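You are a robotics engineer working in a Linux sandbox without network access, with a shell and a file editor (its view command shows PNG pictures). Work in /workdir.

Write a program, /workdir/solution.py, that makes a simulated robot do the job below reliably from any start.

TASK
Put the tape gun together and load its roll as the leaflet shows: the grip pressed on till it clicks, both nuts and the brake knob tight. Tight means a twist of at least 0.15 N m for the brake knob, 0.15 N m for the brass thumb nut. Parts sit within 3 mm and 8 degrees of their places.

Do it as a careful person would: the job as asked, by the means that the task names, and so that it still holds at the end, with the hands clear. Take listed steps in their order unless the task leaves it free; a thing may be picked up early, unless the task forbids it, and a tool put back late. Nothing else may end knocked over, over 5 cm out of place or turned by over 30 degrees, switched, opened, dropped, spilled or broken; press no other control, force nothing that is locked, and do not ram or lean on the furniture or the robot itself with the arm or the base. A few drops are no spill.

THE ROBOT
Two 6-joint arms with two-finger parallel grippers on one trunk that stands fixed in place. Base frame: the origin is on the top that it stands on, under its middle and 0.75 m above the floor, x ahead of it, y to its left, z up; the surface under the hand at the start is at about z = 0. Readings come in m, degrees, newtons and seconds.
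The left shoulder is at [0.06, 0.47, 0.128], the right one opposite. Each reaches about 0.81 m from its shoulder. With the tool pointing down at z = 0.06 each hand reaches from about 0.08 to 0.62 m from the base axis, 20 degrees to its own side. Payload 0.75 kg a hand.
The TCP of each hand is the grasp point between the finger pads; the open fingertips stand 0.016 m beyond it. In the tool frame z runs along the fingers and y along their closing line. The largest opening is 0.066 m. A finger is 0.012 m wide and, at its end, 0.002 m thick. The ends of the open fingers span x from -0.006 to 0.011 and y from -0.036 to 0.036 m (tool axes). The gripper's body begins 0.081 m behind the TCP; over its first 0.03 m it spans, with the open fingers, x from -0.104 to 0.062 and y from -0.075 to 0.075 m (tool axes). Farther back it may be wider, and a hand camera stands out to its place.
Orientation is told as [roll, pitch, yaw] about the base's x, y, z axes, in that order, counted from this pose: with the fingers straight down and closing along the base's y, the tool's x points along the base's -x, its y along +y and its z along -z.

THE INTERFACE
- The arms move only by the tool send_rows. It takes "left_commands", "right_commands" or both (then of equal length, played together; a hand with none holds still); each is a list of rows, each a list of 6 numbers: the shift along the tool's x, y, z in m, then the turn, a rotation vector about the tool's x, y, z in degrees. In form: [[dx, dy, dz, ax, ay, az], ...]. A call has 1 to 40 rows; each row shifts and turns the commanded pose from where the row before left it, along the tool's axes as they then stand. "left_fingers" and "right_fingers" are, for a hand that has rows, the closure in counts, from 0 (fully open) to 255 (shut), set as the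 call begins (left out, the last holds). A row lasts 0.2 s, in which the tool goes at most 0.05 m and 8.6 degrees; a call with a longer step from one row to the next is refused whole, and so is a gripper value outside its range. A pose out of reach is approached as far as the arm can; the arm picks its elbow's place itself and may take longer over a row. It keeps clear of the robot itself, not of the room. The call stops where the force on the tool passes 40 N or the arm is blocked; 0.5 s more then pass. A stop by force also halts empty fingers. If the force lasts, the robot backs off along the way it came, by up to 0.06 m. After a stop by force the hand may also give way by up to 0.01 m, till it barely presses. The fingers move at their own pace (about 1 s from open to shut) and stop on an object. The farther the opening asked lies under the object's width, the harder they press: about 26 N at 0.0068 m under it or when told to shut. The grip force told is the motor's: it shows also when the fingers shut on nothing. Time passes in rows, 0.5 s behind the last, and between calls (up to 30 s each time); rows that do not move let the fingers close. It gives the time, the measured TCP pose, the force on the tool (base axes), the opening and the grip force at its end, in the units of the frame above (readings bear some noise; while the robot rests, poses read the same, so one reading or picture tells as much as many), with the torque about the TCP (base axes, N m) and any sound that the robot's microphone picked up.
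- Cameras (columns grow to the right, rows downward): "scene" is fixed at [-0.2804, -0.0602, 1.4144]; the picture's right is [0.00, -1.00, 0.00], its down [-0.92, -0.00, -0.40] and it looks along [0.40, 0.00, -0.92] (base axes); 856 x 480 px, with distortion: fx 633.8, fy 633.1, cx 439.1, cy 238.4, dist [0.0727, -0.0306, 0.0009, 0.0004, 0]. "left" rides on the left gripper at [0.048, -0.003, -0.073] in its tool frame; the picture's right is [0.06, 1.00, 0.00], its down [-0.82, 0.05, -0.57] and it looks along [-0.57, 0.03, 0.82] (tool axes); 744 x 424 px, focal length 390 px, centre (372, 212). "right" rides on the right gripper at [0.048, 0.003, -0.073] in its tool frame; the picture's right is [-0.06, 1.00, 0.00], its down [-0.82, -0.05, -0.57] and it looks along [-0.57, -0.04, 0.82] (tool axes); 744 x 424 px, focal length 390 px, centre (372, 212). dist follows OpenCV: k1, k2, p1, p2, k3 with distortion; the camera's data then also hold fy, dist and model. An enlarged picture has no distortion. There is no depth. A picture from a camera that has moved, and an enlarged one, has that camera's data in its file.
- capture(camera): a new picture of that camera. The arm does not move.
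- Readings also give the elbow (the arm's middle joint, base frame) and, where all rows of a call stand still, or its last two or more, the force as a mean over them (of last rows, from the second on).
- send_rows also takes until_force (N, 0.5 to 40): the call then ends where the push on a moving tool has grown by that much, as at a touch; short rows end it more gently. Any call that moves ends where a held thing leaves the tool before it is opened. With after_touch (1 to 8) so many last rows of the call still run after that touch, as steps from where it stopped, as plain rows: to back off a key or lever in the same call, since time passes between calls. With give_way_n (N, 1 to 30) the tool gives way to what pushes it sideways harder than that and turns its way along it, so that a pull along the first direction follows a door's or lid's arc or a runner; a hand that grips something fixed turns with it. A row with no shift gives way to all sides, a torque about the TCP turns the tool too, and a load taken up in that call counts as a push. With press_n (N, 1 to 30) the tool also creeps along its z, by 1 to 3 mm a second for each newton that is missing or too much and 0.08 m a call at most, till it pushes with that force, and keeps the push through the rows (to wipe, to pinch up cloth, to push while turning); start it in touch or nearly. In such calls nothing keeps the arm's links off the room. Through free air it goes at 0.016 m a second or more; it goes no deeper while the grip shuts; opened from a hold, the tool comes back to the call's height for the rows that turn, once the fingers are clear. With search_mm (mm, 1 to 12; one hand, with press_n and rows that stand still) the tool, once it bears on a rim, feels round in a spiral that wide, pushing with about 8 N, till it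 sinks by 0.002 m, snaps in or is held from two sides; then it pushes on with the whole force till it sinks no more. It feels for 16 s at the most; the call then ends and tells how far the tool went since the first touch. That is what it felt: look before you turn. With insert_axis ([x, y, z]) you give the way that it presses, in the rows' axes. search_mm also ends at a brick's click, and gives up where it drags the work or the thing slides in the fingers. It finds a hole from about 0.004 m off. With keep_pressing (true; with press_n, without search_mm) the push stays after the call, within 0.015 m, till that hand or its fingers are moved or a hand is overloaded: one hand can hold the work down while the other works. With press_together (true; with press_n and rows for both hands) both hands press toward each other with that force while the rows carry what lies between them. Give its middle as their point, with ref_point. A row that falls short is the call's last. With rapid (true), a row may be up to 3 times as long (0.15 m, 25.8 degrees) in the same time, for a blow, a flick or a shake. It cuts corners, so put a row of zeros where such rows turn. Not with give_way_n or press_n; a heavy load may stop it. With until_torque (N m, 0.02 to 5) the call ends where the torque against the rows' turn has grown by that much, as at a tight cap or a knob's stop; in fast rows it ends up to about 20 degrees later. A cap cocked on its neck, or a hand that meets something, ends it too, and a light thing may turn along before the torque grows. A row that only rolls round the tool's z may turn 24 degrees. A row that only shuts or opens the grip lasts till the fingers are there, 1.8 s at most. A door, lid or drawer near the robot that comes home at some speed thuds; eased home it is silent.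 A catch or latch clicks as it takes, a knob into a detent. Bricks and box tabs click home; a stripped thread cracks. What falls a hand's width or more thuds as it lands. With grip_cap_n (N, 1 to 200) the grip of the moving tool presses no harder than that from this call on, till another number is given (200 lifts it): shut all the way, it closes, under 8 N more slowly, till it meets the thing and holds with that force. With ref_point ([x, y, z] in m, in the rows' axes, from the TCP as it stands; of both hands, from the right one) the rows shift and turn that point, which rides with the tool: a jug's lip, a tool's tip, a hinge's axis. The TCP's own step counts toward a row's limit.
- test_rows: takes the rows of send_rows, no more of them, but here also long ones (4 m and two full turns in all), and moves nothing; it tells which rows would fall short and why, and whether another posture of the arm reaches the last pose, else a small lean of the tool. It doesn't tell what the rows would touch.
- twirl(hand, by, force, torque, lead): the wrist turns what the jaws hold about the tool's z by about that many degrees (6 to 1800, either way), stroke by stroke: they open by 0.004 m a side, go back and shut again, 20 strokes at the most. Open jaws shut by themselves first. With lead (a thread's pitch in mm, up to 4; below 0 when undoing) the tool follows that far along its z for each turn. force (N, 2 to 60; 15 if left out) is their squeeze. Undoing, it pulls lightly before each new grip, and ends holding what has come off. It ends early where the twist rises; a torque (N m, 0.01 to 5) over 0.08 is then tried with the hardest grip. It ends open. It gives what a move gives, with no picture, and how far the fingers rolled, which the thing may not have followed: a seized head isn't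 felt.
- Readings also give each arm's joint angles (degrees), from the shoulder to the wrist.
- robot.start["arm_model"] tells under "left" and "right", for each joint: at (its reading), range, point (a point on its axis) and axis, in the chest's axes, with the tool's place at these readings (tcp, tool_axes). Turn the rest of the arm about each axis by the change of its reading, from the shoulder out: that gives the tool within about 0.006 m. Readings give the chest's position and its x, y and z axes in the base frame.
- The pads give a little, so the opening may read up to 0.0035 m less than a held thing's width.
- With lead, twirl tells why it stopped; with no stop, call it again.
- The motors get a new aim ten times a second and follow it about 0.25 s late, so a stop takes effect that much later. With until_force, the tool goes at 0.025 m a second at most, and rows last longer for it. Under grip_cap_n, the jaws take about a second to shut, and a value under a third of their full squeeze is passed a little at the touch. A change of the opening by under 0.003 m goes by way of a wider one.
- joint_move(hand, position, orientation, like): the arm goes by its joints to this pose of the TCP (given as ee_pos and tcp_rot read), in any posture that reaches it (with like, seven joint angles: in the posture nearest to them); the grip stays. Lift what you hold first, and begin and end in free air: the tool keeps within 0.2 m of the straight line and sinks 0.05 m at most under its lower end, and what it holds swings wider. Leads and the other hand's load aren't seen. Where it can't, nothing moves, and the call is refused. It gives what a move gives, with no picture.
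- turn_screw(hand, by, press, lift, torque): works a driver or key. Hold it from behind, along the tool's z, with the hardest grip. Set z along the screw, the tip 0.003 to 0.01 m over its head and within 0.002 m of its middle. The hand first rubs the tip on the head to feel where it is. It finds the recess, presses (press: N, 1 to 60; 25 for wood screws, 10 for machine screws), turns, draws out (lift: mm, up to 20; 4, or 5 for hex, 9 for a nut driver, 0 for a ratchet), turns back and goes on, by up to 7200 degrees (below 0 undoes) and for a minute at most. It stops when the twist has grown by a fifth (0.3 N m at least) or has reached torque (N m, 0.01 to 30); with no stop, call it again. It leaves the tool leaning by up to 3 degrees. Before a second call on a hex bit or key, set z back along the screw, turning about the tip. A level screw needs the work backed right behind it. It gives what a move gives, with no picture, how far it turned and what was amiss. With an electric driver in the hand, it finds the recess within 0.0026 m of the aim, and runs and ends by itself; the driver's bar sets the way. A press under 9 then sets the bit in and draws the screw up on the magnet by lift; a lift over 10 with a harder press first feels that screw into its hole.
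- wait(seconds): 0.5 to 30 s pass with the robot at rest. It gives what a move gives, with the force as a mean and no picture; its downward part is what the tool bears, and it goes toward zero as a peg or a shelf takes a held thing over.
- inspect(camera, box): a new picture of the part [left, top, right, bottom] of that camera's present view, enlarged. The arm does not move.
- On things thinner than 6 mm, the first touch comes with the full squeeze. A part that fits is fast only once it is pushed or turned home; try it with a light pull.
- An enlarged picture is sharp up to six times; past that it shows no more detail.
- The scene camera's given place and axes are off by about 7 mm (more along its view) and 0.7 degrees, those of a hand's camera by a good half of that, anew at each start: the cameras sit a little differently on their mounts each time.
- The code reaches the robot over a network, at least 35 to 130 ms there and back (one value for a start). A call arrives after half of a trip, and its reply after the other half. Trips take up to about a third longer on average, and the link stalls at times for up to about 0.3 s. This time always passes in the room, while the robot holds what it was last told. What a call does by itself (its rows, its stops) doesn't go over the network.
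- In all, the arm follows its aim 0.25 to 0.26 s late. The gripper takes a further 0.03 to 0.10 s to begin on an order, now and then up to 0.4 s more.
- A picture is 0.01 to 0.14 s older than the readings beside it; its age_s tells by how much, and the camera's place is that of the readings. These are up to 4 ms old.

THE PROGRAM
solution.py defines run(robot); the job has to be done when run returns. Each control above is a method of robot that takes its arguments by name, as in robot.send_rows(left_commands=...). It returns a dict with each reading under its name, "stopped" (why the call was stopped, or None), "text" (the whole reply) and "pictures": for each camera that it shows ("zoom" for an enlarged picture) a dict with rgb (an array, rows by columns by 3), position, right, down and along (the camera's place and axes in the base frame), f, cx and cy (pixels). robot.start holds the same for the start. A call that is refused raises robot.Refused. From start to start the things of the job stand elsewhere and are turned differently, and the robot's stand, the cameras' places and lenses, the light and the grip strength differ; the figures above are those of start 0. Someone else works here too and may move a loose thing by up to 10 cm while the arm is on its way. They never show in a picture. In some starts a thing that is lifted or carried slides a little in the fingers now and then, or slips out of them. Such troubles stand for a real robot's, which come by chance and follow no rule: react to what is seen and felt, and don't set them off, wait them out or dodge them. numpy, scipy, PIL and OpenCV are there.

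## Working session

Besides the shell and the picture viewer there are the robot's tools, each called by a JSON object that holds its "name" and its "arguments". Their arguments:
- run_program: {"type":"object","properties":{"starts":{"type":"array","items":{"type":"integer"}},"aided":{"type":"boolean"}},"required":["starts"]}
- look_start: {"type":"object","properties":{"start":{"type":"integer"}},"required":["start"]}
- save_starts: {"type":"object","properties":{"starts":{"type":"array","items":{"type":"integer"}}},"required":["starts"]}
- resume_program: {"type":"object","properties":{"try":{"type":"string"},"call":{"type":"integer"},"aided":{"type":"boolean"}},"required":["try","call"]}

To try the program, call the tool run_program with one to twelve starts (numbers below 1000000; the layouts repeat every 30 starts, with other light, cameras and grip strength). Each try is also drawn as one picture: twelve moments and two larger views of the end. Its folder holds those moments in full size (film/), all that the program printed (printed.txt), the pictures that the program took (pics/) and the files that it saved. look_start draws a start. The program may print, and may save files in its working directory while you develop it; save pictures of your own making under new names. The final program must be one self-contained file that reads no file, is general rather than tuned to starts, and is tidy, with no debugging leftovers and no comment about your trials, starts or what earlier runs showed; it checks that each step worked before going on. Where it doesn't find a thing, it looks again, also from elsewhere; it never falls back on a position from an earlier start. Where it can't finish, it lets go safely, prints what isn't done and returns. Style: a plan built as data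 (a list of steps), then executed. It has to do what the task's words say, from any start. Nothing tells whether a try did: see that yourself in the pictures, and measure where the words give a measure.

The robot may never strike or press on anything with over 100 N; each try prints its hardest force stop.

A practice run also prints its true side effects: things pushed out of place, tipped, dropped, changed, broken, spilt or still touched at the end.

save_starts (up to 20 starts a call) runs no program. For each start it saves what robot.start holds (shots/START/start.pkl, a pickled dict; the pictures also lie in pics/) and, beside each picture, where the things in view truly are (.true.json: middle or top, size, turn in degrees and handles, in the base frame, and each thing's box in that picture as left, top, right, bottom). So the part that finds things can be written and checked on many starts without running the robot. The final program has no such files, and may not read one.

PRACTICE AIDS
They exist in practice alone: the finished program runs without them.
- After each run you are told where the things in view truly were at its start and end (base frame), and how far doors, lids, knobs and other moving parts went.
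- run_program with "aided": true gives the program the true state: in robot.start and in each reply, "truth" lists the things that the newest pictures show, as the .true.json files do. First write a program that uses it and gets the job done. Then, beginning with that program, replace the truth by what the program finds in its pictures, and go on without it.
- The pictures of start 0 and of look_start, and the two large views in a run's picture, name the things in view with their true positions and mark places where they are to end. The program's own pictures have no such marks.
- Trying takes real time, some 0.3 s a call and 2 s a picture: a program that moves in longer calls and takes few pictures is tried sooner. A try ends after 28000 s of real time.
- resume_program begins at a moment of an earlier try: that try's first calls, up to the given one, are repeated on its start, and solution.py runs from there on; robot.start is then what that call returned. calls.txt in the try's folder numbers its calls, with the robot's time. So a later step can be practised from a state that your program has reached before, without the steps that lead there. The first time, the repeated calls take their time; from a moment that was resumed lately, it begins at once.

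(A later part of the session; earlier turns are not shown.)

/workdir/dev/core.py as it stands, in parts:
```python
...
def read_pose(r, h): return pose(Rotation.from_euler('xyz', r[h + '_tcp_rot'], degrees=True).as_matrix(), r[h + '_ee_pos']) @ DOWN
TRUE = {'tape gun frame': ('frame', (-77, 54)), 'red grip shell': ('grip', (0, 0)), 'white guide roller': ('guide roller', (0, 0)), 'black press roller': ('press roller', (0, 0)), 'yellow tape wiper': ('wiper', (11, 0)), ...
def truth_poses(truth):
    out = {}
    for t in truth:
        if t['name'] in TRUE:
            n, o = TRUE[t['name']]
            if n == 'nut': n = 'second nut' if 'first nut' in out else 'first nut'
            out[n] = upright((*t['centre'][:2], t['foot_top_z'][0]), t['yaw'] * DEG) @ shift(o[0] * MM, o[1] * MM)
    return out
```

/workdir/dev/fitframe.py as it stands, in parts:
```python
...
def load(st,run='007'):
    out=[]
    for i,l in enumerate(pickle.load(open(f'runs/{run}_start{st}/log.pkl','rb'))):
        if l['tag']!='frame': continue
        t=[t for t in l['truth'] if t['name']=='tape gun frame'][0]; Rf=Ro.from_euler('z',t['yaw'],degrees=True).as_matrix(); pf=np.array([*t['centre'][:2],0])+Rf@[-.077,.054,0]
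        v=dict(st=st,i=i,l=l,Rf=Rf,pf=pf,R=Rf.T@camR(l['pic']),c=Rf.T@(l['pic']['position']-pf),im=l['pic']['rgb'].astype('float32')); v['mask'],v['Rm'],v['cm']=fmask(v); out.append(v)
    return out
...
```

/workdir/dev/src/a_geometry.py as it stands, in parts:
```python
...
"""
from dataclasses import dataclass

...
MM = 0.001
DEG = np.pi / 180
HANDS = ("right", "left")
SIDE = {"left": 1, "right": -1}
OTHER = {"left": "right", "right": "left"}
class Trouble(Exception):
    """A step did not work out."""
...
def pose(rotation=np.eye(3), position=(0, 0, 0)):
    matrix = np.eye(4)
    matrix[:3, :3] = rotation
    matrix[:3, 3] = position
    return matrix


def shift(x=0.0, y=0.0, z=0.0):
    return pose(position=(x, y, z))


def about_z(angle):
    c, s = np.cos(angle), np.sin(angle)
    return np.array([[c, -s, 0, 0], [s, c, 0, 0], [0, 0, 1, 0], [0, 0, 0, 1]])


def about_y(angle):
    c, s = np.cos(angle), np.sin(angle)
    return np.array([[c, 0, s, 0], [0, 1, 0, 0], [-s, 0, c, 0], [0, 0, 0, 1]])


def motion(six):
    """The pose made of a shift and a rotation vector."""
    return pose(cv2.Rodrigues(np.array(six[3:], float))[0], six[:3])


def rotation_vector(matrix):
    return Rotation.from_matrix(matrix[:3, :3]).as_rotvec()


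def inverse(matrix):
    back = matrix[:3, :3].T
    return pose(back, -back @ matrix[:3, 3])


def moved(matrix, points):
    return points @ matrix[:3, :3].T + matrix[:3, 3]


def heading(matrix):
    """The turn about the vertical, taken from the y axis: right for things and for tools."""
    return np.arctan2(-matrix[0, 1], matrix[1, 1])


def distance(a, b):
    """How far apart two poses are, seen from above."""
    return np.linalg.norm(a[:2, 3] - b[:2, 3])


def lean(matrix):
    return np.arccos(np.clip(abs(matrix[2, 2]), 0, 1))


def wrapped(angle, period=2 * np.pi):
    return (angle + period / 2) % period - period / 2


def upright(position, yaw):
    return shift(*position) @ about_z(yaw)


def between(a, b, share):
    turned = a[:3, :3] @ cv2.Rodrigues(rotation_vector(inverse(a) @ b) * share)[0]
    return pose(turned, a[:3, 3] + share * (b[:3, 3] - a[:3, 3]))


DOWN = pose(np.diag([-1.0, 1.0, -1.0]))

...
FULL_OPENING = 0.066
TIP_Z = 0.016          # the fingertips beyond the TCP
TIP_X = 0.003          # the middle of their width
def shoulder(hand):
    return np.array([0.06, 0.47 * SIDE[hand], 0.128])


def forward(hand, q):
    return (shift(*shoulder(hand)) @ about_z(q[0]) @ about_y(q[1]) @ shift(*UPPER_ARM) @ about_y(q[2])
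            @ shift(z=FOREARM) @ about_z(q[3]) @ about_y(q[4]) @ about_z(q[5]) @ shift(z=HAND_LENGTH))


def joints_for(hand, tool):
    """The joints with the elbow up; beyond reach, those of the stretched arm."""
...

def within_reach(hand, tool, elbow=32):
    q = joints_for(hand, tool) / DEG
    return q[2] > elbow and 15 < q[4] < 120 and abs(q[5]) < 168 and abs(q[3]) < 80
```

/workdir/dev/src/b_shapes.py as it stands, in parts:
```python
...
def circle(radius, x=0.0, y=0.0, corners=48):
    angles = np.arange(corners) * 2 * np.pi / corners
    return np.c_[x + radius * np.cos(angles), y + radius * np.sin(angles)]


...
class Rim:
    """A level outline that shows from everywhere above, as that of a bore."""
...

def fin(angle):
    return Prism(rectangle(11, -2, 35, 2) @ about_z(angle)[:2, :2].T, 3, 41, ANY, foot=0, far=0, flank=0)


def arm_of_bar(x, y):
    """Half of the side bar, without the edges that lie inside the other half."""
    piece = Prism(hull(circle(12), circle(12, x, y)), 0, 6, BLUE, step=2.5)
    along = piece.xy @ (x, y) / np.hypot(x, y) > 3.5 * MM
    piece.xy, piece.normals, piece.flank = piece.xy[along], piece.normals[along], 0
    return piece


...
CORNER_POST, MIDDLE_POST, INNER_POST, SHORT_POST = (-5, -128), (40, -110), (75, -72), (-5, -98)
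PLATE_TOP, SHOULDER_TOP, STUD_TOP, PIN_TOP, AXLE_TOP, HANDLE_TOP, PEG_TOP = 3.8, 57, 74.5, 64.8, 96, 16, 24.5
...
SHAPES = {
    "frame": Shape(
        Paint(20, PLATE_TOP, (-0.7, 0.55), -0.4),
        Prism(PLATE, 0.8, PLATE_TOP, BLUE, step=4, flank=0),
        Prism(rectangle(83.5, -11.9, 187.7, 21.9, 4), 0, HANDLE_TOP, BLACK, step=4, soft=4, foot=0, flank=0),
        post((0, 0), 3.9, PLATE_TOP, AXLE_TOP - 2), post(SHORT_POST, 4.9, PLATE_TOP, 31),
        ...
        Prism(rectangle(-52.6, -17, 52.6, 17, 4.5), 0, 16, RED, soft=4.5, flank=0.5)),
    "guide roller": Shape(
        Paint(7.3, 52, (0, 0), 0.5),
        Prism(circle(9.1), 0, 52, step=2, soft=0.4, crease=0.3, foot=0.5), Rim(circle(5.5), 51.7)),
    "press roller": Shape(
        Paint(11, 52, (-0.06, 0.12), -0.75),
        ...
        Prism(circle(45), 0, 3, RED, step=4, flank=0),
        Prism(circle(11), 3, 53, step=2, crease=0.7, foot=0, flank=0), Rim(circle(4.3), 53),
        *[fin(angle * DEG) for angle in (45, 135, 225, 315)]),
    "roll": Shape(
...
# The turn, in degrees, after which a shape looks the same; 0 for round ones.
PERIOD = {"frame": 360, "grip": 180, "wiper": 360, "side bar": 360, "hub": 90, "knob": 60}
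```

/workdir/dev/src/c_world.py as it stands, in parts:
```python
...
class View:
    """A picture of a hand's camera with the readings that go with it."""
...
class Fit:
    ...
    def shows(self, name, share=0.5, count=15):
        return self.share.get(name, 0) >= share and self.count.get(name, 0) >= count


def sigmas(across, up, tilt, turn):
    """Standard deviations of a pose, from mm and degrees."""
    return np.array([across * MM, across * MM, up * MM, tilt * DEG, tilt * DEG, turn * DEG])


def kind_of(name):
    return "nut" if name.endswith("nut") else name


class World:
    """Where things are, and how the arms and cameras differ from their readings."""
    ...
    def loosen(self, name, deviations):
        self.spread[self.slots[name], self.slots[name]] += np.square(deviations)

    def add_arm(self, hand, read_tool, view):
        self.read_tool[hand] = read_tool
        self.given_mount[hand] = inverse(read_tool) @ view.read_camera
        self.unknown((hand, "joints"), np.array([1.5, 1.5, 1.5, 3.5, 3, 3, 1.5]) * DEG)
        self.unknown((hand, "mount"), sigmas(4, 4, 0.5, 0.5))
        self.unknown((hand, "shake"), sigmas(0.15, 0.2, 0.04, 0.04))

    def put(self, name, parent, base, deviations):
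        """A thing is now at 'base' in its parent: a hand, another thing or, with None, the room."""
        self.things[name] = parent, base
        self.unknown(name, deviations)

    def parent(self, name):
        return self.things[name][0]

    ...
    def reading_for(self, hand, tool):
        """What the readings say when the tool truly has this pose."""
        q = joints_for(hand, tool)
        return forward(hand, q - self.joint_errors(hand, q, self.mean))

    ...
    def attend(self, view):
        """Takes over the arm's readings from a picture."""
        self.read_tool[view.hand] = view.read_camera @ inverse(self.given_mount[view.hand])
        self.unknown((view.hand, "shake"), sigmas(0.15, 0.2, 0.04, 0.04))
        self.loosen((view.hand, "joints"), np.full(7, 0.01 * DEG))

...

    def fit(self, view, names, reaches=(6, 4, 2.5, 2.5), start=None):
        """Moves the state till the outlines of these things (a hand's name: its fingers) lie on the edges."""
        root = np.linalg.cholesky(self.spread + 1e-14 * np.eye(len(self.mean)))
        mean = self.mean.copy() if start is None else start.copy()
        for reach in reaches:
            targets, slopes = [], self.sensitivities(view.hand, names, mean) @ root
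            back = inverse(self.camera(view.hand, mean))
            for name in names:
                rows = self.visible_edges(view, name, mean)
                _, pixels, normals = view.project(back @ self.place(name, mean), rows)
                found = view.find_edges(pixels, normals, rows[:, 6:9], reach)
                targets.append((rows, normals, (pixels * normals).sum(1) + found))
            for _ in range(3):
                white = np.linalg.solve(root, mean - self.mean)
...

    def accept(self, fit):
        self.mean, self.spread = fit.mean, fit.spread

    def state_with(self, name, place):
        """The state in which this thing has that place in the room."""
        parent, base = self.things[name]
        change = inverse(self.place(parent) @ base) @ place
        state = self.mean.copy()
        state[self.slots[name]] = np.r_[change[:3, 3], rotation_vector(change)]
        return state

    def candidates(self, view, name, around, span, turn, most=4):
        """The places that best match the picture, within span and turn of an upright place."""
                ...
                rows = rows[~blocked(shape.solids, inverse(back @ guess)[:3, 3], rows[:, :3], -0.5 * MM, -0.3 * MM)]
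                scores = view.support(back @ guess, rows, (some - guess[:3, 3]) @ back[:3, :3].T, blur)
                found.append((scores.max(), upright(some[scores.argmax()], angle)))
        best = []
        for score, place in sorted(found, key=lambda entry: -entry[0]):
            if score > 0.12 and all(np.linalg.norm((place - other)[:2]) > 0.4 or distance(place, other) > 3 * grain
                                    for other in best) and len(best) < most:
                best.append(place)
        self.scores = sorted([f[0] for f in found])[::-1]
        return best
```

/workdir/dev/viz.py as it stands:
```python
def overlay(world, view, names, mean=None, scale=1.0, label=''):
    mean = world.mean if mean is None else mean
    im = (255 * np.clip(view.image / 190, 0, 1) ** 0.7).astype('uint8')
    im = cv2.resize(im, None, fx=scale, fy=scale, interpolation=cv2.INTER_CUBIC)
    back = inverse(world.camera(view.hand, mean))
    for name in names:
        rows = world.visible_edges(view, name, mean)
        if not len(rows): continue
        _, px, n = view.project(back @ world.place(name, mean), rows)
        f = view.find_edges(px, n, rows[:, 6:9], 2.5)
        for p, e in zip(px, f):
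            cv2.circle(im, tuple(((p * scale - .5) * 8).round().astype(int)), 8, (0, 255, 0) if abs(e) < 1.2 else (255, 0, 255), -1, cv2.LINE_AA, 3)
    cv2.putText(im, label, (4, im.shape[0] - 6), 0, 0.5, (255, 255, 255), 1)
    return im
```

```bash
cd /workdir; python3 - <<'E'
s=open('dev/src/b_shapes.py').read()
a=s.index('def fin('); b=s.index('def arm_of_bar')
s=s[:a]+s[b:]
s=s.replace(''' Rim(circle(4.3), 53),
        *[fin(angle * DEG) for angle in (45, 135, 225, 315)]),''',''' Rim(circle(4.3), 53)),''').replace('"hub": 90, ','')
open('dev/src/b_shapes.py','w').write(s)
s=open('dev/src/c_world.py').read()
s=s.replace("        self.scores = sorted([f[0] for f in found])[::-1]\n","")
s=s.replace("def fit(self, view, names, reaches=(6, 4, 2.5, 2.5), start=None):","def fit(self, view, names, reach=6, start=None):")
s=s.replace("        for reach in reaches:\n","        for reach in [*np.geomspace(reach, 2.5, round(2 * np.log(reach))), 2.5]:\n")
s=s.replace('''    def accept(self, fit):
        self.mean, self.spread = fit.mean, fit.spread
''','''    def track(self, view, names, reach=6):
        """Takes in those of these things that show where they are expected, and returns their names."""
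        while names:
            fit = self.fit(view, names, reach)
            shown = [name for name in names if fit.shows(name)]
            if shown == names:
                self.mean, self.spread = fit.mean, fit.spread
                break
            names = shown
        return names

    def find(self, view, name, around, span, turn, share=0.7):
        """Looks for a known thing near a place, and takes in the best match if it is good enough."""
        fits = [self.fit(view, [name], 10, self.state_with(name, place))
                for place in self.candidates(view, name, around, span, turn)]
        fits = [fit for fit in fits if fit.shows(name, share)]
        if fits:
            best = max(fits, key=lambda fit: fit.share[name] * fit.count[name])
            self.mean, self.spread = best.mean, best.spread
        return bool(fits)

    def discover(self, view, name, around, span, turn=np.pi):
        """Looks for a loose thing near a place, forgetting where it was."""
        best = None
        for place in self.candidates(view, name, around, span, turn):
            if not self.taken(name, place):
                trial = copy.deepcopy(self)
                trial.put(name, None, place, resting(name))
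                fit = trial.fit(view, [name], 8)
                trial.mean, trial.spread = fit.mean, fit.spread
                if fit.shows(name, 0.7) and (best is None or fit.share[name] > best[0] + 0.02):
                    best = fit.share[name], trial
        if best:
            vars(self).update(vars(best[1]))
        return best is not None

    def taken(self, name, place):
        """Whether another thing is known to be there."""
        return any(other not in (name, "frame") and distance(self.place(other), place) < 12 * MM
                   and self.parent(other) is None for other in self.things)
''')
s=s.replace('''def kind_of(name):''','''def resting(name):
    """How little is known of a thing that has just been spotted: the frame lies on the table."""
    return sigmas(30, 0.05, 0.03, 5) if name == "frame" else sigmas(8, 6, 0.5, 8 if name in PERIOD else 0.01)


def kind_of(name):''')
open('dev/src/c_world.py','w').write(s)
s=open('dev/src/a_geometry.py').read()
s=s.replace('from dataclasses','import copy\nfrom dataclasses')
s=s.replace('''DOWN = pose''','''def turned_about(point, vector):
    return shift(*point) @ motion([0, 0, 0, *vector]) @ shift(*-np.asarray(point))


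def at_height(matrix, z):
    return shift(z=z - matrix[2, 3]) @ matrix


DOWN = pose''')
s=s.replace("def within_reach(hand, tool, elbow=32):","def within_reach(hand, tool, elbow=36):")
open('dev/src/a_geometry.py','w').write(s)
E
cat > dev/src/d_arm.py <<'E'
# ----------------------------------------------------------------- motion

SAG = 0.018            # how far under its aim the tool may stay on the way up
STILL = [0.0] * 6
SHAKE = np.array([0.25, 0, -0.5, 0.6, 0.7, 0]) * DEG   # joint swings that just overcome the friction


class Arm:
    """Moves one soft arm. Goals are true poses of the tool; 'aim' is what the motors are told."""

    def __init__(self, robot, world, hand):
        self.robot, self.world, self.hand = robot, world, hand
        self.take(robot.start)
        self.aim, self.aim_known = self.read, False
        world.add_arm(hand, self.read, View(hand, robot.start["pictures"][hand], self.opening))

    def take(self, reply):
        rotation = Rotation.from_euler("xyz", reply[f"{self.hand}_tcp_rot"], degrees=True).as_matrix()
        self.read = self.world.read_tool[self.hand] = pose(rotation, reply[f"{self.hand}_ee_pos"]) @ DOWN
        self.opening, self.reply = reply[f"{self.hand}_gripper_width"], reply
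        return reply

    def lose_aim(self):
        self.aim, self.aim_known = self.read, False

    def tool(self):
        return self.world.tool(self.hand)

    def view(self):
        view = View(self.hand, self.robot.capture(camera=self.hand)["pictures"][self.hand], self.opening)
        self.world.attend(view)
        return view

    def send(self, rows, opening=None, **options):
        if opening is not None:
            options[f"{self.hand}_fingers"] = int(np.clip(round(255 * (1 - opening / FULL_OPENING)), 0, 255))
        return self.take(self.robot.send_rows(**{f"{self.hand}_commands": rows}, **options))

    def play(self, aims, stride=0.04, rest=1, opening=None):
        """Leads the aim through these poses."""
        rows = []
        for aim in aims:
            step = inverse(self.aim) @ aim
            count = int(max(np.linalg.norm(step[:3, 3]) / stride, np.linalg.norm(rotation_vector(step)) / (8 * DEG))) + 1
            start = self.aim
            for share in np.arange(1, count + 1) / count:
                following = between(start, aim, share)
                step, self.aim = inverse(self.aim) @ following, following
                rows.append(np.r_[step[:3, 3], rotation_vector(step) / DEG].tolist())
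        rows += [STILL] * rest
        for first in range(0, len(rows), 40):
            if self.send(rows[first:first + 40], opening)["stopped"]:
                self.lose_aim()
                raise Trouble(f"the {self.hand} arm was stopped: {self.reply['stopped']}")

    def set_fingers(self, opening):
        self.send([STILL], opening)

    def reachable(self, aim):
        """The pose, lowered as far as the arm needs to get there."""
        for drop in np.arange(0, 0.1, 0.003):
            if within_reach(self.hand, shift(z=-drop) @ aim, elbow=22):
                return shift(z=-drop) @ aim
        raise Trouble(f"a place is out of the {self.hand} arm's reach")

    def travel(self, goal, floor, opening=None):
        """Goes up to the floor's height if under it, across, and down to the goal."""
        start, end = self.aim, self.reachable(self.world.reading_for(self.hand, goal))
        first, last = joints_for(self.hand, start), joints_for(self.hand, end)
        count = int(max(distance(start, end) / 0.035, np.abs(last - first).max() / (7 * DEG))) + 1
        way = []
        for share in np.linspace(0, 1, count + 1):
            aim = pose(forward(self.hand, first + share * (last - first))[:3, :3], between(start, end, share)[:3, 3])
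            way.append(self.reachable(at_height(aim, max(aim[2, 3], floor + SAG))))
        self.play(way + [end], stride=0.045, rest=2, opening=opening)
        if not self.aim_known:
            angles = Rotation.from_matrix((end @ DOWN)[:3, :3]).as_euler("xyz", degrees=True)
            self.take(self.robot.joint_move(hand=self.hand, position=end[:3, 3].tolist(), orientation=angles.tolist(),
                                            like=self.reply[f"{self.hand}_joint angles"]))
            self.aim_known = True

    def miss(self, goal):
        """The shift and the turn, in the room's axes, that the tool lacks."""
        wanted = self.world.reading_for(self.hand, goal)
        return wanted[:3, 3] - self.read[:3, 3], rotation_vector(wanted @ inverse(self.read))

    def steered(self, goal, rise, gain=0.8):
        """The aim, raised by so much and corrected for what the tool lacks sideways and in its turn."""
        offset, turn = self.miss(goal)
        wanted = self.world.reading_for(self.hand, goal)
        aside = self.aim[:2, 3] + gain * offset[:2] - wanted[:2, 3]
        aside *= min(1, 9 * MM / (np.linalg.norm(aside) + 1e-9))
        spin = rotation_vector(motion([0, 0, 0, *gain * turn * (np.abs(turn) > 0.3 * DEG)]) @ self.aim @ inverse(wanted))
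        spin *= min(1, 4 * DEG / (np.linalg.norm(spin) + 1e-9))
        rotation = (motion([0, 0, 0, *spin]) @ wanted)[:3, :3]
        return self.reachable(pose(rotation, [*wanted[:2, 3] + aside, self.aim[2, 3] + rise]))

    def approach(self, goal, stride=0.02):
        """A short straight move that allows for how the tool has been trailing its aim."""
        self.play([self.steered(goal, self.miss(goal)[0][2], gain=1)], stride)

    def settle(self, goal, across=0.6 * MM, up=1.5 * MM, tries=8):
        """Creeps onto the goal; a fading shake of the joints frees them from their friction."""
        for attempt in range(tries):
            offset, turn = self.miss(goal)
            if np.linalg.norm(offset[:2]) < across and abs(offset[2]) < up and np.linalg.norm(turn) < 0.8 * DEG:
                return
            aim = self.steered(goal, 0.6 * offset[2])
            joints = joints_for(self.hand, aim)
            swings = (1, -1, 0.75, -0.75, 0.5, -0.5, 0.25) if attempt else ()
            self.play([forward(self.hand, joints + swing * SHAKE) for swing in swings] + [aim])

    def push(self):
        """How far the aim lies under the tool; each mm beyond the first few presses with about 0.4 N."""
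        return self.read[2, 3] - self.aim[2, 3]

    def sink(self, goal, enough, step, push=16 * MM):
        """Goes down the goal's vertical till it is only so high above it or is held up; returns that height."""
        while True:
            height = -self.miss(goal)[0][2]
            if height <= enough or self.push() >= push:
                return height
            drop = min(step, max(height - enough, 2.5 * MM), push + 1 * MM - self.push())
            self.play([self.steered(goal, -drop, gain=0.7)], stride=6 * MM)

    def lift(self, height):
        """Goes straight up by at least so much."""
        top = self.read[2, 3] + height
        for _ in range(3):
            self.play([self.reachable(at_height(self.aim, max(top + SAG, self.aim[2, 3] + top - self.read[2, 3])))],
                      stride=0.012)
            if self.read[2, 3] > top - 2 * MM:
                return


E
cat > dev/src/e_job.py <<'E'
# -------------------------------------------------------------------- job

@dataclass
class Hold:
    """How a part is gripped (mm, degrees): its width there, the fingertips' height above its bottom, the
    hand's turn from the part's, the spot gripped and how far along the tool's x that spot lies."""
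    width: float
    tips: float
    yaw: float = 0
    spot: tuple = (0, 0)
    along: float = TIP_X / MM

    def tool(self):
        """The tool's pose in the part's frame."""
        return (shift(*np.multiply(self.spot, MM), self.tips * MM + TIP_Z) @ about_z(self.yaw * DEG) @ DOWN
                @ shift(x=-self.along * MM))


@dataclass
class Step:
    """A part, its seat on the frame (mm), the height at which it meets its post, and how it is made fast."""
    part: str
    seat: tuple
    entry: float
    holds: list
    finish: str = "set"
    pitch: float = 0


def symmetries(name):
    return np.arange(0, 360, PERIOD.get(name, 15)) * DEG


def finger_points(opening):
    """Points on both fingers, in the tool's frame."""
    return np.array([(x, side * (opening / 2 / MM + y), 16 - up) for side in (-1, 1) for up in range(0, 61, 6)
                     for x in np.linspace(-1.7 - 0.354 * up, 8.4 + 0.2 * up, 4)
                     for y in (0.098 * up, 1.7 + 0.44 * up)]) * MM


class Job:
    def __init__(self, robot):
        self.robot, self.world = robot, World()
        self.arms = {hand: Arm(robot, self.world, hand) for hand in HANDS}
        self.parked = set()

    # ---- getting about

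    def held_by(self, hand):
        return [name for name in self.world.things if self.world.parent(name) == hand]

    def floor(self, hand, goal):
        """The least height of the tool at which it and its load pass over what stands on the way."""
        tool = self.arms[hand].tool()
        own = np.vstack([moved(tool, finger_points(FULL_OPENING))] + [
            moved(self.world.place(name), SHAPES[kind_of(name)].points) for name in self.held_by(hand)]) - tool[:3, 3]
        start, way = tool[:2, 3], goal[:2, 3] - tool[:2, 3]
        top = 25 * MM
        for name in self.world.things:
            if self.world.parent(name) not in HANDS:
                points = moved(self.world.place(name), SHAPES[kind_of(name)].points)
                share = np.clip((points[:, :2] - start) @ way / (way @ way + 1e-9), 0, 1)
                apart = np.linalg.norm(points[:, :2] - start - share[:, None] * way, axis=1)
                top = points[apart < np.hypot(*own.T[:2]).max() + 10 * MM, 2].max(initial=top)
        return top + 10 * MM - own[:, 2].min()

    def go(self, hand, goal, opening=None):
        self.park(OTHER[hand])
        self.parked.discard(hand)
        self.arms[hand].travel(goal, self.floor(hand, goal), opening)

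    def park(self, hand):
        if hand not in self.parked:
            goal = shift(0.22, 0.36 * SIDE[hand], 0.24) @ DOWN
            self.arms[hand].travel(goal, self.floor(hand, goal))
            self.parked.add(hand)

    def look_at(self, hand, point, away, yaw=0, pitch=20, opening=None):
        """Takes a picture of a point from so far away, leaning toward the shoulder as far as the reach asks."""
        mount = self.world.mount(hand, self.world.mean)
        tool = about_z(yaw * DEG) @ about_y(pitch * DEG) @ DOWN
        tool = shift(*point - (tool @ mount @ shift(z=away))[:3, 3]) @ tool
        axis = np.cross((0, 0, 1), shoulder(hand) - point)
        for slant in np.arange(0, 45, 4) * DEG:
            goal = turned_about(point, slant * axis / np.linalg.norm(axis)) @ tool
            if within_reach(hand, goal, elbow=42) and goal[0, 3] > 0.12:
                self.go(hand, goal, opening)
                return self.arms[hand].view()
        return None

    # ---- finding things

    def calibrate(self, hand):
        """Learns the arm's and its camera's errors from the fingers and from views of the frame."""
        world, seen = self.world, 0
        for away, yaw, pitch in ((0.33, 0, 15), (0.27, 25, 0), (0.24, -25, 25), (0.25, -70, 10), (0.2, -30, 0),
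                                 (0.2, 15, 15), (0.3, -45, 20), (0.3, 10, 10), (0.24, -10, 5)):
            known = "frame" in world.things
            middle = (world.place("frame") @ shift(0.05, -0.05))[:3, 3] if known else np.array([0.28, 0, 0])
            view = self.look_at(hand, middle, away, yaw, pitch, FULL_OPENING)
            if view is None:
                continue
            world.track(view, [hand], reach=6 if seen else 30)
            if known:
                seen += world.find(view, "frame", world.place("frame"), 0.06, 10 * DEG, share=0.6)
            else:
                seen += world.discover(view, "frame", shift(*middle), 0.18)
            if seen == 6:
                break
        if seen < 4:
            raise Trouble(f"the {hand} camera does not find the frame")

    def survey(self, hand, names):
        """Looks over this hand's side of the bench for the parts."""
        middle = np.array([0.28, 0.26 * SIDE[hand], 0.008])
        view = self.look_at(hand, middle, 0.33, 0, 25, FULL_OPENING)
        for name in names:
            if name not in self.world.things:
                self.world.discover(view, name, shift(*middle), 0.17)

    def search(self, name):
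        """Looks for a part round where it was last seen, then all over the bench."""
        last = self.world.things.get(name) and self.world.place(name)[:2, 3]
        self.world.things.pop(name, None)
        spots = [(x, y) for x in (0.2, 0.34) for y in (-0.36, -0.22, -0.07, 0.07, 0.22, 0.36)]
        if last is not None:
            spots = [last] + sorted(spots, key=lambda spot: np.linalg.norm(spot - last))
        else:
            spots.sort(key=lambda spot: spot[1])
        for away, yaw in ((0.27, 0), (0.22, -50)):
            for x, y in spots:
                view = self.look_at("left" if y > 0 else "right", np.array([x, y, 0.008]), away, yaw, 25, FULL_OPENING)
                if view and self.world.discover(view, name, shift(x, y, 0.008), 0.13):
                    return
        raise Trouble(f"the {name} is nowhere to be seen")

    def mounted(self):
        return [name for name in self.world.things if self.world.parent(name) == "frame"]

    # ---- choosing a grip

    def awkwardness(self, hand, tool, name, opening, rise):
        """The cost of a pose of the tool: infinite beyond reach, high near other things or facing the window."""
        if not (within_reach(hand, tool) and within_reach(hand, shift(z=rise) @ tool)):
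            return np.inf
        points, gap = moved(tool, finger_points(opening)), 1.0
        for other in self.world.things:
            if other != name and self.world.parent(other) not in HANDS:
                local = moved(inverse(self.world.place(other)), points)
                for planes in SHAPES[kind_of(other)].solids:
                    beside = planes[np.abs(planes[:, 2]) < 0.5]
                    under = local[local[:, 2] < -planes[planes[:, 2].argmax(), 3] - 0.5 * MM]
                    gap = (under @ beside[:, :3].T + beside[:, 3]).max(1).min(initial=gap)
        body = moved(tool, np.array([(x, y, -0.081) for x in (-0.104, 0.062) for y in (-0.075, 0.075)]))
        near_leaflet = (body[:, 0] - 0.5 * body[:, 2]).max() - 0.40
        yaw = heading(tool) / DEG
        return (abs(wrapped(yaw + 10, 360)) + 3 * max(0, 60 - abs(wrapped(yaw - 95, 360)))
                + 60 * max(0, 8 - gap / MM) + 10 * max(0, near_leaflet / MM))

    def seats(self, step):
        """The part's possible poses on the frame."""
        return [shift(*np.multiply(step.seat, MM)) @ about_z(turn) for turn in symmetries(step.part)]

    def best_end(self, hand, name, grasp, opening, ends, rise):
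        costs = [self.awkwardness(hand, end @ grasp, name, opening, rise) for end in ends]
        return min(costs), ends[int(np.argmin(costs))]

    def best_grip(self, hand, step, ends, rise):
        """The cheapest way to take the part to one of these poses: its cost, hold and tool pose on the part."""
        options = []
        for hold in step.holds:
            opening = hold.width * MM + 10 * MM
            for half in (0, np.pi):
                grasp = hold.tool() @ about_z(half)
                grasp = hold.tool() @ shift(x=hold.along * MM) @ about_z(half) @ shift(x=-hold.along * MM)
                there = self.best_end(hand, step.part, grasp, opening, ends, rise)[0]
                for turn in symmetries(step.part):
                    tool = self.world.place(step.part) @ about_z(turn) @ grasp
                    options.append((there + self.awkwardness(hand, tool, step.part, opening, 0.04), hold, turn, grasp))
        return min(options, key=lambda option: option[0])

    def spare_places(self, name):
        """Free poses on the table, by the frame, that both hands reach."""
        others = np.vstack([moved(self.world.place(other), SHAPES[kind_of(other)].points)[:, :2]
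                            for other in self.world.things if other != name])

        def room(spot):
            reached = all(within_reach(hand, shift(*spot, 0.1) @ DOWN) for hand in HANDS)
            return reached * min(np.linalg.norm(others - spot, axis=1).min(), 0.07) - 0.1 * abs(spot[1])

        spot = max(((x, y) for x in np.arange(0.17, 0.4, 0.01) for y in np.arange(-0.07, 0.075, 0.01)), key=room)
        yaw = heading(self.world.place("frame"))
        return [upright((*spot, 0), yaw + turn) for turn in symmetries(name)]

    # ---- handling

    def pick(self, hand, name, hold, turn, grasp):
        world, arm, shape = self.world, self.arms[hand], SHAPES[kind_of(name)]
        opening = min(hold.width * MM + 12 * MM, FULL_OPENING)
        yaw = heading(world.place(name)) + turn

        def goal(rise=0.0):
            place = world.place(name)
            turned = heading(place) + wrapped(yaw - heading(place), PERIOD[name] * DEG) // 1e9 if name in PERIOD else yaw
            if name in PERIOD:
                turned = yaw + wrapped(heading(place) - yaw, PERIOD[name] * DEG)
            return shift(z=rise) @ upright(place[:3, 3], turned) @ grasp

        clear = shape.height - hold.tips * MM
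        self.go(hand, goal(clear + 0.04), FULL_OPENING)
        if not world.discover(arm.view(), name, upright(world.place(name)[:3, 3], yaw), 0.02, 15 * DEG):
            raise Gone(f"the {name} is not where it was")
        arm.approach(goal(clear + 0.012))
        if name not in world.track(arm.view(), [name, hand]):
            raise Gone(f"the {name} is not where it was")
        arm.set_fingers(opening)
        arm.approach(goal(clear + 0.006))
        arm.sink(goal(), 5 * MM, 8 * MM)
        if name not in world.track(arm.view(), [name]):
            arm.lift(clear + 0.02)
            raise Gone(f"the {name} is not where it was")
        arm.settle(goal(), across=0.8 * MM, up=1.2 * MM)
        place = world.place(name)
        place = upright(place[:3, 3], heading(goal() @ inverse(grasp)))
        arm.set_fingers(0)
        if abs(arm.opening + 1.5 * MM - hold.width * MM) > 3.5 * MM:
            arm.set_fingers(opening)
            arm.lift(clear + 0.02)
            raise Gone(f"the fingers missed the {name}")
        local = inverse(arm.tool()) @ place
        local = shift(y=-moved(local, np.array([*hold.spot, hold.tips]) * MM)[1]) @ local
        world.put(name, hand, local, sigmas(0.8, 0.8, 1.2, 2 if name in PERIOD else 0.01))
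        arm.lift(0.025)
        self.check_load(hand, name)

    def check_load(self, hand, name, others=()):
        """Looks how the part lies in the fingers, and at the other things named."""
        world = self.world
        world.loosen(name, sigmas(0.3, 0.3, 0.5, 0.3 if name in PERIOD else 0))
        view = self.arms[hand].view()
        shown = world.track(view, [name, *others], reach=8)
        if name not in shown:
            raise Trouble(f"the {name} does not show in the fingers")
        return shown

    def release(self, hand, name, parent, clear):
        world, arm = self.world, self.arms[hand]
        place = inverse(world.place(parent)) @ world.place(name)
        arm.play([shift(z=max(0, arm.push() - 5 * MM)) @ arm.aim])
        arm.set_fingers(arm.opening + 10 * MM)
        world.put(name, parent, place, sigmas(1, 1.5, 1, 1 if name in PERIOD else 0.01))
        arm.lift(clear)

    def set_down(self, hand, name, hold, ends):
        """Stands the held part on the table."""
        world, arm = self.world, self.arms[hand]
        grasp = inverse(world.local(name))
        goal = self.best_end(hand, name, grasp, arm.opening, ends, 0.02)[1] @ grasp
        self.go(hand, shift(z=0.025) @ goal)
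        arm.approach(shift(z=0.012) @ goal)
        arm.sink(goal, 0, 5 * MM, push=12 * MM)
        self.release(hand, name, None, SHAPES[kind_of(name)].height - hold.tips * MM + 0.015)

    def fetch(self, step):
        """Gets the part into a hand that reaches its seat, if need be by way of the table between the arms."""
        name, world = step.part, self.world
        if name not in world.things:
            self.search(name)
        seats = [world.place("frame") @ seat for seat in self.seats(step)]
        rise = (step.entry - step.seat[2] + 20) * MM
        ways = {hand: self.best_grip(hand, step, seats, rise) for hand in HANDS}
        hand = min(HANDS, key=lambda hand: ways[hand][0])
        if ways[hand][0] == np.inf:
            spare = self.spare_places(name)
            ways = {hand: self.best_grip(hand, step, spare, 0.02) for hand in HANDS}
            hand = min(HANDS, key=lambda hand: ways[hand][0])
            self.pick(hand, name, *ways[hand][1:])
            self.set_down(hand, name, ways[hand][1], spare)
            hand = OTHER[hand]
            ways[hand] = self.best_grip(hand, step, seats, rise)
        if ways[hand][0] == np.inf:
            raise Trouble(f"no hand can take the {name} to its seat")
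        self.pick(hand, name, *ways[hand][1:])
        return hand, ways[hand][1]

    def thread_on(self, hand, step, depth):
        """Brings the held part over its post and lowers it so deep onto it. Returns its seat on the frame."""
        world, arm, name = self.world, self.arms[hand], step.part
        entry = (step.entry - step.seat[2]) * MM
        ends = [world.place("frame") @ seat for seat in self.seats(step)]
        seat = inverse(world.place("frame")) @ self.best_end(hand, name, inverse(world.local(name)), arm.opening, ends, entry + 0.015)[1]

        def goal(rise=0.0):
            return shift(z=rise) @ world.place("frame") @ seat @ inverse(world.local(name))

        world.loosen("frame", sigmas(1, 0, 0, 0.5))
        self.go(hand, goal(entry + 0.035))
        for attempt in range(4):
            if "frame" not in self.check_load(hand, name, ["frame"] + self.mounted()):
                raise Trouble("the frame does not show")
            arm.approach(goal(entry + 0.012))
            self.check_load(hand, name, ["frame"] + self.mounted())
            arm.approach(goal(entry + 0.005))
            arm.settle(goal(entry + 0.004), across=0.5 * MM, up=2.2 * MM)
            if arm.sink(goal(), entry - depth, 3 * MM) <= entry - depth + 1 * MM:
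                return seat
            arm.lift(0.02)
        raise Trouble(f"the {name} does not go onto its post")

    def fit_part(self, step):
        world, name = self.world, step.part
        hand, hold = self.fetch(step)
        arm = self.arms[hand]
        entry = (step.entry - step.seat[2]) * MM
        seat = self.thread_on(hand, step, 2 * MM if step.finish == "screw" else min(5 * MM, entry * 0.5))
        goal = world.place("frame") @ seat @ inverse(world.local(name))
        clear = SHAPES[kind_of(name)].height - hold.tips * MM + 0.02
        if step.finish == "screw":
            self.screw(hand, step, seat)
        else:
            arm.sink(goal, 0.5 * MM, 10 * MM)
            if step.finish == "click":
                print(arm.send([STILL] * 8, press_n=25)["text"])
                arm.lose_aim()
            self.release(hand, name, "frame", max(clear, entry + 0.01 - hold.tips * MM))
        world.put(name, "frame", seat, sigmas(0.6, 2, 1, 1 if name in PERIOD else 0.01))
        world.loosen("frame", sigmas(1, 0, 0, 0.5))
        arm.set_fingers(FULL_OPENING)
        world.track(arm.view(), ["frame"] + self.mounted(), reach=8)

    def screw(self, hand, step, seat):
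        arm = self.arms[hand]
        for _ in range(4):
            reply = arm.take(self.robot.twirl(hand=hand, by=1800, force=15, torque=0.2, lead=step.pitch))
            print(reply["text"])
            if "twist" in reply["text"]:
                break
        arm.lose_aim()
        self.world.put(step.part, "frame", seat, sigmas(0.6, 2, 1, 1))
        arm.lift(0.035)


class Gone(Trouble):
    """A part is not where it was last seen."""


E
cat > dev/src/f_plan.py <<'E'
# ------------------------------------------------------------------- plan

NUT_HOLDS = [Hold(24, 2.5, along=0)]

PLAN = [
    Step("grip", (135.5, 5, HANDLE_TOP), PEG_TOP, [Hold(34, 3.5)], "click"),
    Step("guide roller", (*INNER_POST, PLATE_TOP), STUD_TOP, [Hold(18, 32)]),
    Step("press roller", (*MIDDLE_POST, PLATE_TOP), PIN_TOP, [Hold(32, 32)]),
    Step("wiper", (-5, -113, PLATE_TOP), STUD_TOP, [Hold(16.5, 32, yaw=90)]),
    Step("side bar", (*MIDDLE_POST, SHOULDER_TOP), STUD_TOP, [Hold(24.3, 1, yaw=34.6)]),
    Step("first nut", (*INNER_POST, SHOULDER_TOP + 6), STUD_TOP, NUT_HOLDS, "screw", pitch=1),
    Step("second nut", (*CORNER_POST, SHOULDER_TOP + 6), STUD_TOP, NUT_HOLDS, "screw", pitch=1),
    Step("washer", (0, 0, PLATE_TOP), AXLE_TOP, [Hold(40, 0.3)]),
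    Step("hub", (0, 0, 7.8), AXLE_TOP, [Hold(22, 43.5)]),
    Step("roll", (0, 0, 10.8), AXLE_TOP, [Hold(17, 33, spot=(0, 46.5))]),
    Step("disc", (0, 0, 60.8), AXLE_TOP, [Hold(24, 4.5)]),
    Step("spring", (0, 0, 70.8), AXLE_TOP, [Hold(14, 3)]),
    Step("knob", (0, 0, 80), AXLE_TOP, [Hold(32, 3, yaw=90, along=0)], "screw", pitch=1.25),
]


def prepare(job):
    for hand in HANDS:
        job.calibrate(hand)
        job.survey(hand, [step.part for step in PLAN])


def run(robot):
    job = Job(robot)
    prepare(job)
    for step in PLAN:
        job.fit_part(step)
E
cat > dev/hooks.py <<'E'

# ======== development harness
import pickle, os, time, traceback
np.set_printoptions(precision=1, suppress=True, linewidth=200)
TRUE = {'tape gun frame': ('frame', (-77, 54)), 'red grip shell': ('grip', (0, 0)), 'white guide roller': ('guide roller', (0, 0)), 'black press roller': ('press roller', (0, 0)), 'yellow tape wiper': ('wiper', (11, 0)), 'blue side bar': ('side bar', (5, -10)), 'brass thumb nut': ('nut', (0, 0)), 'green brake washer': ('washer', (0, 0)), 'orange roll hub': ('hub', (0, 0)), 'brown tape roll': ('roll', (0, 0)), 'white retaining disc': ('disc', (0, 0)), 'brake spring': ('spring', (0, 0)), 'brake knob': ('knob', (0, 0))}
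class Spy:
    def __init__(s, robot): s.r = robot; s.start = robot.start; s.Refused = robot.Refused; s.n = 0; s.t = 0; s.truth = None; s.log = open('log.txt', 'w', buffering=1); os.makedirs('ov', exist_ok=True)
    def __getattr__(s, name):
        def call(**k):
            s.n += 1; r = getattr(s.r, name)(**k); s.t = r.get('time', s.t)
            if name in ('capture', 'inspect'): s.truth = r.get('truth')
            if r.get('stopped') or 'heard' in r.get('text', '') or 'sound' in r.get('text', ''): note('  !', name, r.get('stopped'), [l for l in r['text'].split('\n') if 'heard' in l or 'sound' in l])
            return r
        return call
SPY = None
def note(*a): print(f'{SPY.n:4d} {SPY.t:6.1f}', *a, file=SPY.log)
def truth_of(world, name):
    c = [t for t in SPY.truth or [] if t['name'] in TRUE and TRUE[t['name']][0] == kind_of(name)]
    if not c or name not in world.things: return ''
    P = world.place(name); t = min(c, key=lambda t: np.linalg.norm(np.array(t['centre'][:2]) - P[:2, 3])); o = TRUE[t['name']][1]
    T = upright((*t['centre'][:2], t['foot_top_z'][0]), t['yaw'] * DEG) @ shift(o[0] * MM, o[1] * MM)
    return f" est-true {(P[:3, 3] - T[:3, 3]) / MM} tilt est {lean(P) / DEG:.1f} true {t.get('tilt')}"
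def wrap(cls, name, after):
    f = getattr(cls, name)
    def g(self, *a, **k):
        r = f(self, *a, **k); after(self, r, *a, **k); return r
    setattr(cls, name, g)
LAST = {}
def keep_fit(self, r, view, names, *a, **k): LAST.update({n: (round(r.share[n], 2), int(r.count[n])) for n in names})
wrap(World, 'fit', keep_fit)
def snap(self, view, names, label):
    names = [n for n in names if n in self.things or n in HANDS]
    cv2.imwrite(f'ov/{SPY.n:04d}_{label}.jpg', overlay(self, view, names, label=f'{SPY.n} {label}')[..., ::-1], [1, 88])
def after_track(self, r, view, names, reach=6):
    note('  track', view.hand, {n: LAST.get(n) for n in names}, 'MISSING' * (r != names), [n for n in names if n not in r] or '')
    for n in names[:2]:
        if n in self.things:
            L = self.local(n); note('      ', n, 'in', self.parent(n), L[:3, 3] / MM, 'tiltxy', L[:2, 2] / DEG, 'yaw %.1f' % (heading(L) / DEG), truth_of(self, n))
    snap(self, view, names, 'track')
wrap(World, 'track', after_track)
def after_find(self, r, view, name, *a, **k):
    note('  find', view.hand, name, r, LAST.get(name), self.place(name)[:3, 3] / MM if r else '', truth_of(self, name) if r else '')
    if r or name in self.things: snap(self, view, [name], 'find_' + name.replace(' ', ''))
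wrap(World, 'find', after_find); wrap(World, 'discover', after_find)
def arm_state(self, goal):
    o, t = self.miss(goal); return f"miss {o / MM} turn {t / DEG} push {self.push() / MM:.1f} aside {(self.aim - self.read)[:2, 3] / MM} w {self.opening / MM:.1f} F {np.array(self.reply[self.hand + '_ft_force'])}"
for _n in ('settle', 'sink', 'approach'): wrap(Arm, _n, lambda self, r, goal, *a, _n=_n, **k: note('  ' + _n, arm_state(self, goal)))
_steered = Arm.steered
def steered(self, goal, *a, **k):
    if VERBOSE: note('        .', arm_state(self, goal))
    return _steered(self, goal, *a, **k)
Arm.steered = steered
wrap(Arm, 'set_fingers', lambda self, r, w: note('  fingers', round(w / MM, 1), '->', round(self.opening / MM, 1), self.reply[self.hand + '_finger_force']))
wrap(Arm, 'lift', lambda self, r, h: note('  lift', round(h / MM), 'z', round(self.read[2, 3] / MM, 1), 'push', round(self.push() / MM, 1)))
wrap(Arm, 'travel', lambda self, r, goal, floor, *a: note('  travel', self.hand, goal[:3, 3] / MM, 'yaw %.0f floor %.0f' % (heading(goal) / DEG, floor / MM), 'miss', self.miss(goal)[0] / MM))
def cal(self, r, hand): note('CAL', hand, np.round(self.world.mean[self.world.slots[hand, 'joints']] / DEG, 2).tolist(), np.round(self.world.mean[self.world.slots[hand, 'mount']] / sigmas(1, 1, 1, 1), 2).tolist())
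wrap(Job, 'calibrate', cal)
def save(job, label):
    pickle.dump((job.world, {h: (a.aim, a.aim_known) for h, a in job.arms.items()}, {k: v for k, v in vars(job).items() if k not in ('robot', 'world', 'arms')}, SPY.n), open(f'state_{label}.pkl', 'wb'))
def dump(job, label):
    pickle.dump((vars(job.world), {h: (a.aim, a.aim_known) for h, a in job.arms.items()}, {k: v for k, v in vars(job).items() if k not in ('robot', 'world', 'arms')}, SPY.n), open(f'state_{label}.pkl', 'wb'))
def restore(robot, path):
    w, aims, rest, n = pickle.load(open(path, 'rb')); job = Job.__new__(Job); job.robot = robot; job.world = World(); vars(job.world).update(w); vars(job).update(rest); job.arms = {}; SPY.n = n
    reply = robot.wait(seconds=0.5)
    for h in HANDS:
        a = job.arms[h] = Arm.__new__(Arm); a.robot, a.world, a.hand = robot, job.world, h; a.take(reply); a.aim, a.aim_known = aims[h]
    return job
def run(robot):
    global SPY
    SPY = robot = Spy(robot)
    try:
        if RESUME: job = restore(robot, RESUME)
        else: job = Job(robot); prepare(job)
        for k, step in enumerate(PLAN):
            if k in STEPS:
                dump(job, k); note('STEP', k, step.part); t = SPY.t
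                job.fit_part(step)
                L = job.world.local(step.part); print(k, step.part, 'call', SPY.n, 't %.0f' % SPY.t, 'off', L[:3, 3] / MM - step.seat, 'tilt %.1f' % (lean(L) / DEG)); 
        dump(job, max(STEPS) + 1); cal(job, 0, 'left'); cal(job, 0, 'right')
    except Exception:
        note(traceback.format_exc()); print(traceback.format_exc()[-700:])
E
cat > dev/build.py <<'E'
"""build.py final | build.py dev 'STEPS=range(3); RESUME=None'"""
import glob, sys
src = ''.join(open(f).read().rstrip('\n') + '\n\n\n' for f in sorted(glob.glob('/workdir/dev/src/*.py'))).rstrip('\n') + '\n'
if sys.argv[1] == 'dev':
    src += '\nSTEPS=range(13); RESUME=None; VERBOSE=False\n' + (sys.argv[2] if len(sys.argv) > 2 else '') + '\n' + open('/workdir/dev/viz.py').read() + open('/workdir/dev/hooks.py').read()
compile(src, 'solution.py', 'exec'); open('/workdir/solution.py', 'w').write(src); print(len(src.split('\n')), 'lines')
E
cat > /tmp/g.py <<'E'
exec(open('/workdir/dev/core.py').read())
bad=0
for st in range(30):
    S=pickle.load(open(f'shots/{st}/start.pkl','rb')); w=World(); out=[]
    for h in HANDS:
        v=View(h,S['pictures'][h],.066); w.add_arm(h,read_pose(S,h),v); f=w.fit(v,[h],30)
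        out.append((round(f.share[h],2),(f.mean[w.slots[h,'mount']]/sigmas(1,1,1,1)).round(1).tolist()))
    if min(o[0] for o in out)<.85: print(st,out)
E
python3 /tmp/g.py; python3 dev/build.py dev 'STEPS=range(3); VERBOSE=True'
```

```text
6 [(np.float64(0.95), [0.3, 2.0, 7.0, -0.2, -0.0, 0.1]), (np.float64(0.57), [-3.8, -0.8, 10.2, -0.2, 0.9, -1.0])]
17 [(np.float64(0.99), [1.7, -1.9, -0.3, 0.4, -0.5, 0.0]), (np.float64(0.83), [0.1, -6.1, -1.2, -0.2, 0.3, 0.4])]
21 [(np.float64(0.97), [1.8, 0.8, 3.4, -0.1, -0.7, 0.0]), (np.float64(0.84), [1.1, -2.3, 4.2, 0.3, -0.8, 0.9])]
26 [(np.float64(0.71), [-1.7, 0.5, 3.6, 0.3, -0.2, 0.6]), (np.float64(0.99), [-1.7, -1.3, -4.1, -0.0, -0.0, 0.2])]
1328 lines
```

{"name": "run_program", "arguments": {"starts": [4,9], "aided": true}}

```text
start 4: the program ran to its end; ended at 111 s after 51 calls; force stops 0; side effects: gun grip is still touched; picture: runs/011_start4/film.png
truly, at the start (base frame, m): tape gun frame middle [0.258, 0.001, 0.048], turned -94.0 degrees; green brake washer middle [0.319, 0.195, 0.018], turned -100.0 degrees; orange roll hub middle [0.198, 0.227, 0.035], turned -100.0 degrees; brown tape roll middle [0.328, 0.321, 0.032], turned -100.0 degrees; white retaining disc middle [0.215, 0.356, 0.013], turned -100.0 degrees; brake spring middle [0.199, -0.329, 0.014], turned -93.0 degrees; black press roller middle [0.379, -0.188, 0.034], turned -93.0 degrees; white guide roller middle [0.377, -0.243, 0.034], turned -93.0 degrees; yellow tape wiper middle [0.364, -0.332, 0.034], turned -93.0 degrees; blue side bar middle [0.304, -0.204, 0.019], turned -93.0 degrees; brake knob middle [0.2, -0.276, 0.016], turned -93.0 degrees; brass thumb nut middle [0.207, -0.169, 0.015], turned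 -93.0 degrees; brass thumb nut middle [0.205, -0.219, 0.015], turned -93.0 degrees; red grip shell middle [0.259, -0.309, 0.016], turned -93.0 degrees; roller board middle [0.288, -0.258, 0.011], turned -93.0 degrees; reel board middle [0.268, 0.281, 0.012], turned -100.0 degrees
truly, at the end (base frame, m): tape gun frame middle [0.258, 0.001, 0.048], turned -94.0 degrees; green brake washer middle [0.319, 0.195, 0.018], turned -100.0 degrees; orange roll hub middle [0.198, 0.227, 0.035], turned -100.0 degrees; brown tape roll middle [0.328, 0.321, 0.032], turned -100.0 degrees; white retaining disc middle [0.215, 0.356, 0.013], turned -100.0 degrees; brake spring middle [0.199, -0.329, 0.014], turned -93.0 degrees; black press roller middle [0.379, -0.188, 0.034], turned -93.0 degrees; white guide roller middle [0.377, -0.243, 0.034], turned -93.0 degrees; yellow tape wiper middle [0.364, -0.332, 0.034], turned -93.0 degrees; blue side bar middle [0.304, -0.204, 0.019], turned -93.0 degrees; brake knob middle [0.2, -0.276, 0.016], turned -93.0 degrees; brass thumb nut middle [0.207, -0.169, 0.015], turned -93.0 degrees; brass thumb nut middle [0.205, -0.219, 0.015], turned -93.0 degrees; red grip shell middle [0.314, -0.064, 0.06], turned -93.0 degrees; roller board middle [0.288, -0.258, 0.011], turned -93.0 degrees; reel board middle [0.268, 0.281, 0.012], turned -100.0 degrees
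Traceback (most recent call last):
  File "solution.py", line 1323, in run
    job.fit_part(step)
    ~~~~~~~~~~~~^^^^^^
  File "solution.py", line 1166, in fit_part
    seat = self.thread_on(hand, step, 2 * MM if step.finish == "screw" else min(5 * MM, entry * 0.5))
  File "solution.py", line 1151, in thread_on
    raise Trouble("the frame does not show")
<run_path>.Trouble: the frame does not show

start 9: the program ran to its end; ended at 107 s after 49 calls; force stops 0; side effects: gun grip is still touched; gun grip does not stay where it was left; picture: runs/011_start9/film.png
truly, at the start (base frame, m): tape gun frame middle [0.283, 0.013, 0.048], turned -94.0 degrees; green brake washer middle [0.389, 0.204, 0.018], turned -90.0 degrees; orange roll hub middle [0.264, 0.215, 0.035], turned -90.0 degrees; brown tape roll middle [0.377, 0.329, 0.032], turned -90.0 degrees; white retaining disc middle [0.259, 0.345, 0.013], turned -90.0 degrees; brake spring middle [0.179, -0.342, 0.014], turned -87.0 degrees; black press roller middle [0.345, -0.184, 0.034], turned -87.0 degrees; white guide roller middle [0.347, -0.239, 0.034], turned -87.0 degrees; yellow tape wiper middle [0.343, -0.329, 0.034], turned -87.0 degrees; blue side bar middle [0.272, -0.208, 0.019], turned -87.0 degrees; brake knob middle [0.174, -0.289, 0.016], turned -87.0 degrees; brass thumb nut middle [0.172, -0.182, 0.015], turned -87.0 degrees; brass thumb nut middle [0.174, -0.232, 0.015], turned -87.0 degrees; red grip shell middle [0.237, -0.316, 0.016], turned -87.0 degrees; roller board middle [0.26, -0.263, 0.011], turned -87.0 degrees; reel board middle [0.324, 0.279, 0.012], turned -90.0 degrees
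truly, at the end (base frame, m): tape gun frame middle [0.283, 0.013, 0.048], turned -94.0 degrees; green brake washer middle [0.389, 0.204, 0.018], turned -90.0 degrees; orange roll hub middle [0.264, 0.215, 0.035], turned -90.0 degrees; brown tape roll middle [0.377, 0.329, 0.032], turned -90.0 degrees; white retaining disc middle [0.259, 0.345, 0.013], turned -90.0 degrees; brake spring middle [0.179, -0.342, 0.014], turned -87.0 degrees; black press roller middle [0.345, -0.184, 0.034], turned -87.0 degrees; blue side bar middle [0.272, -0.208, 0.019], turned -87.0 degrees; brake knob middle [0.174, -0.289, 0.016], turned -87.0 degrees; brass thumb nut middle [0.172, -0.182, 0.015], turned -87.0 degrees; brass thumb nut middle [0.174, -0.232, 0.015], turned -87.0 degrees; red grip shell middle [0.337, -0.052, 0.064], turned -93.0 degrees; roller board middle [0.26, -0.263, 0.011], turned -87.0 degrees; reel board middle [0.324, 0.279, 0.012], turned -90.0 degrees; gashed adapter box lid middle [0.586, 0.049, 0.048], turned to -0.0 degrees (shut 0.0, open 170.0); gashed adapter box middle [0.586, 0.045, 0.024], turned -92.0 degrees
truly, parts that move: gashed adapter box lid turns from 0 (shut) to 170 (open) degrees: -0 at the start, -0 to -0 on the way, -0 at the end
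Traceback (most recent call last):
  File "solution.py", line 1323, in run
    job.fit_part(step)
    ~~~~~~~~~~~~^^^^^^
  File "solution.py", line 1166, in fit_part
    seat = self.thread_on(hand, step, 2 * MM if step.finish == "screw" else min(5 * MM, entry * 0.5))
  File "solution.py", line 1151, in thread_on
    raise Trouble("the frame does not show")
<run_path>.Trouble: the frame does not show
```

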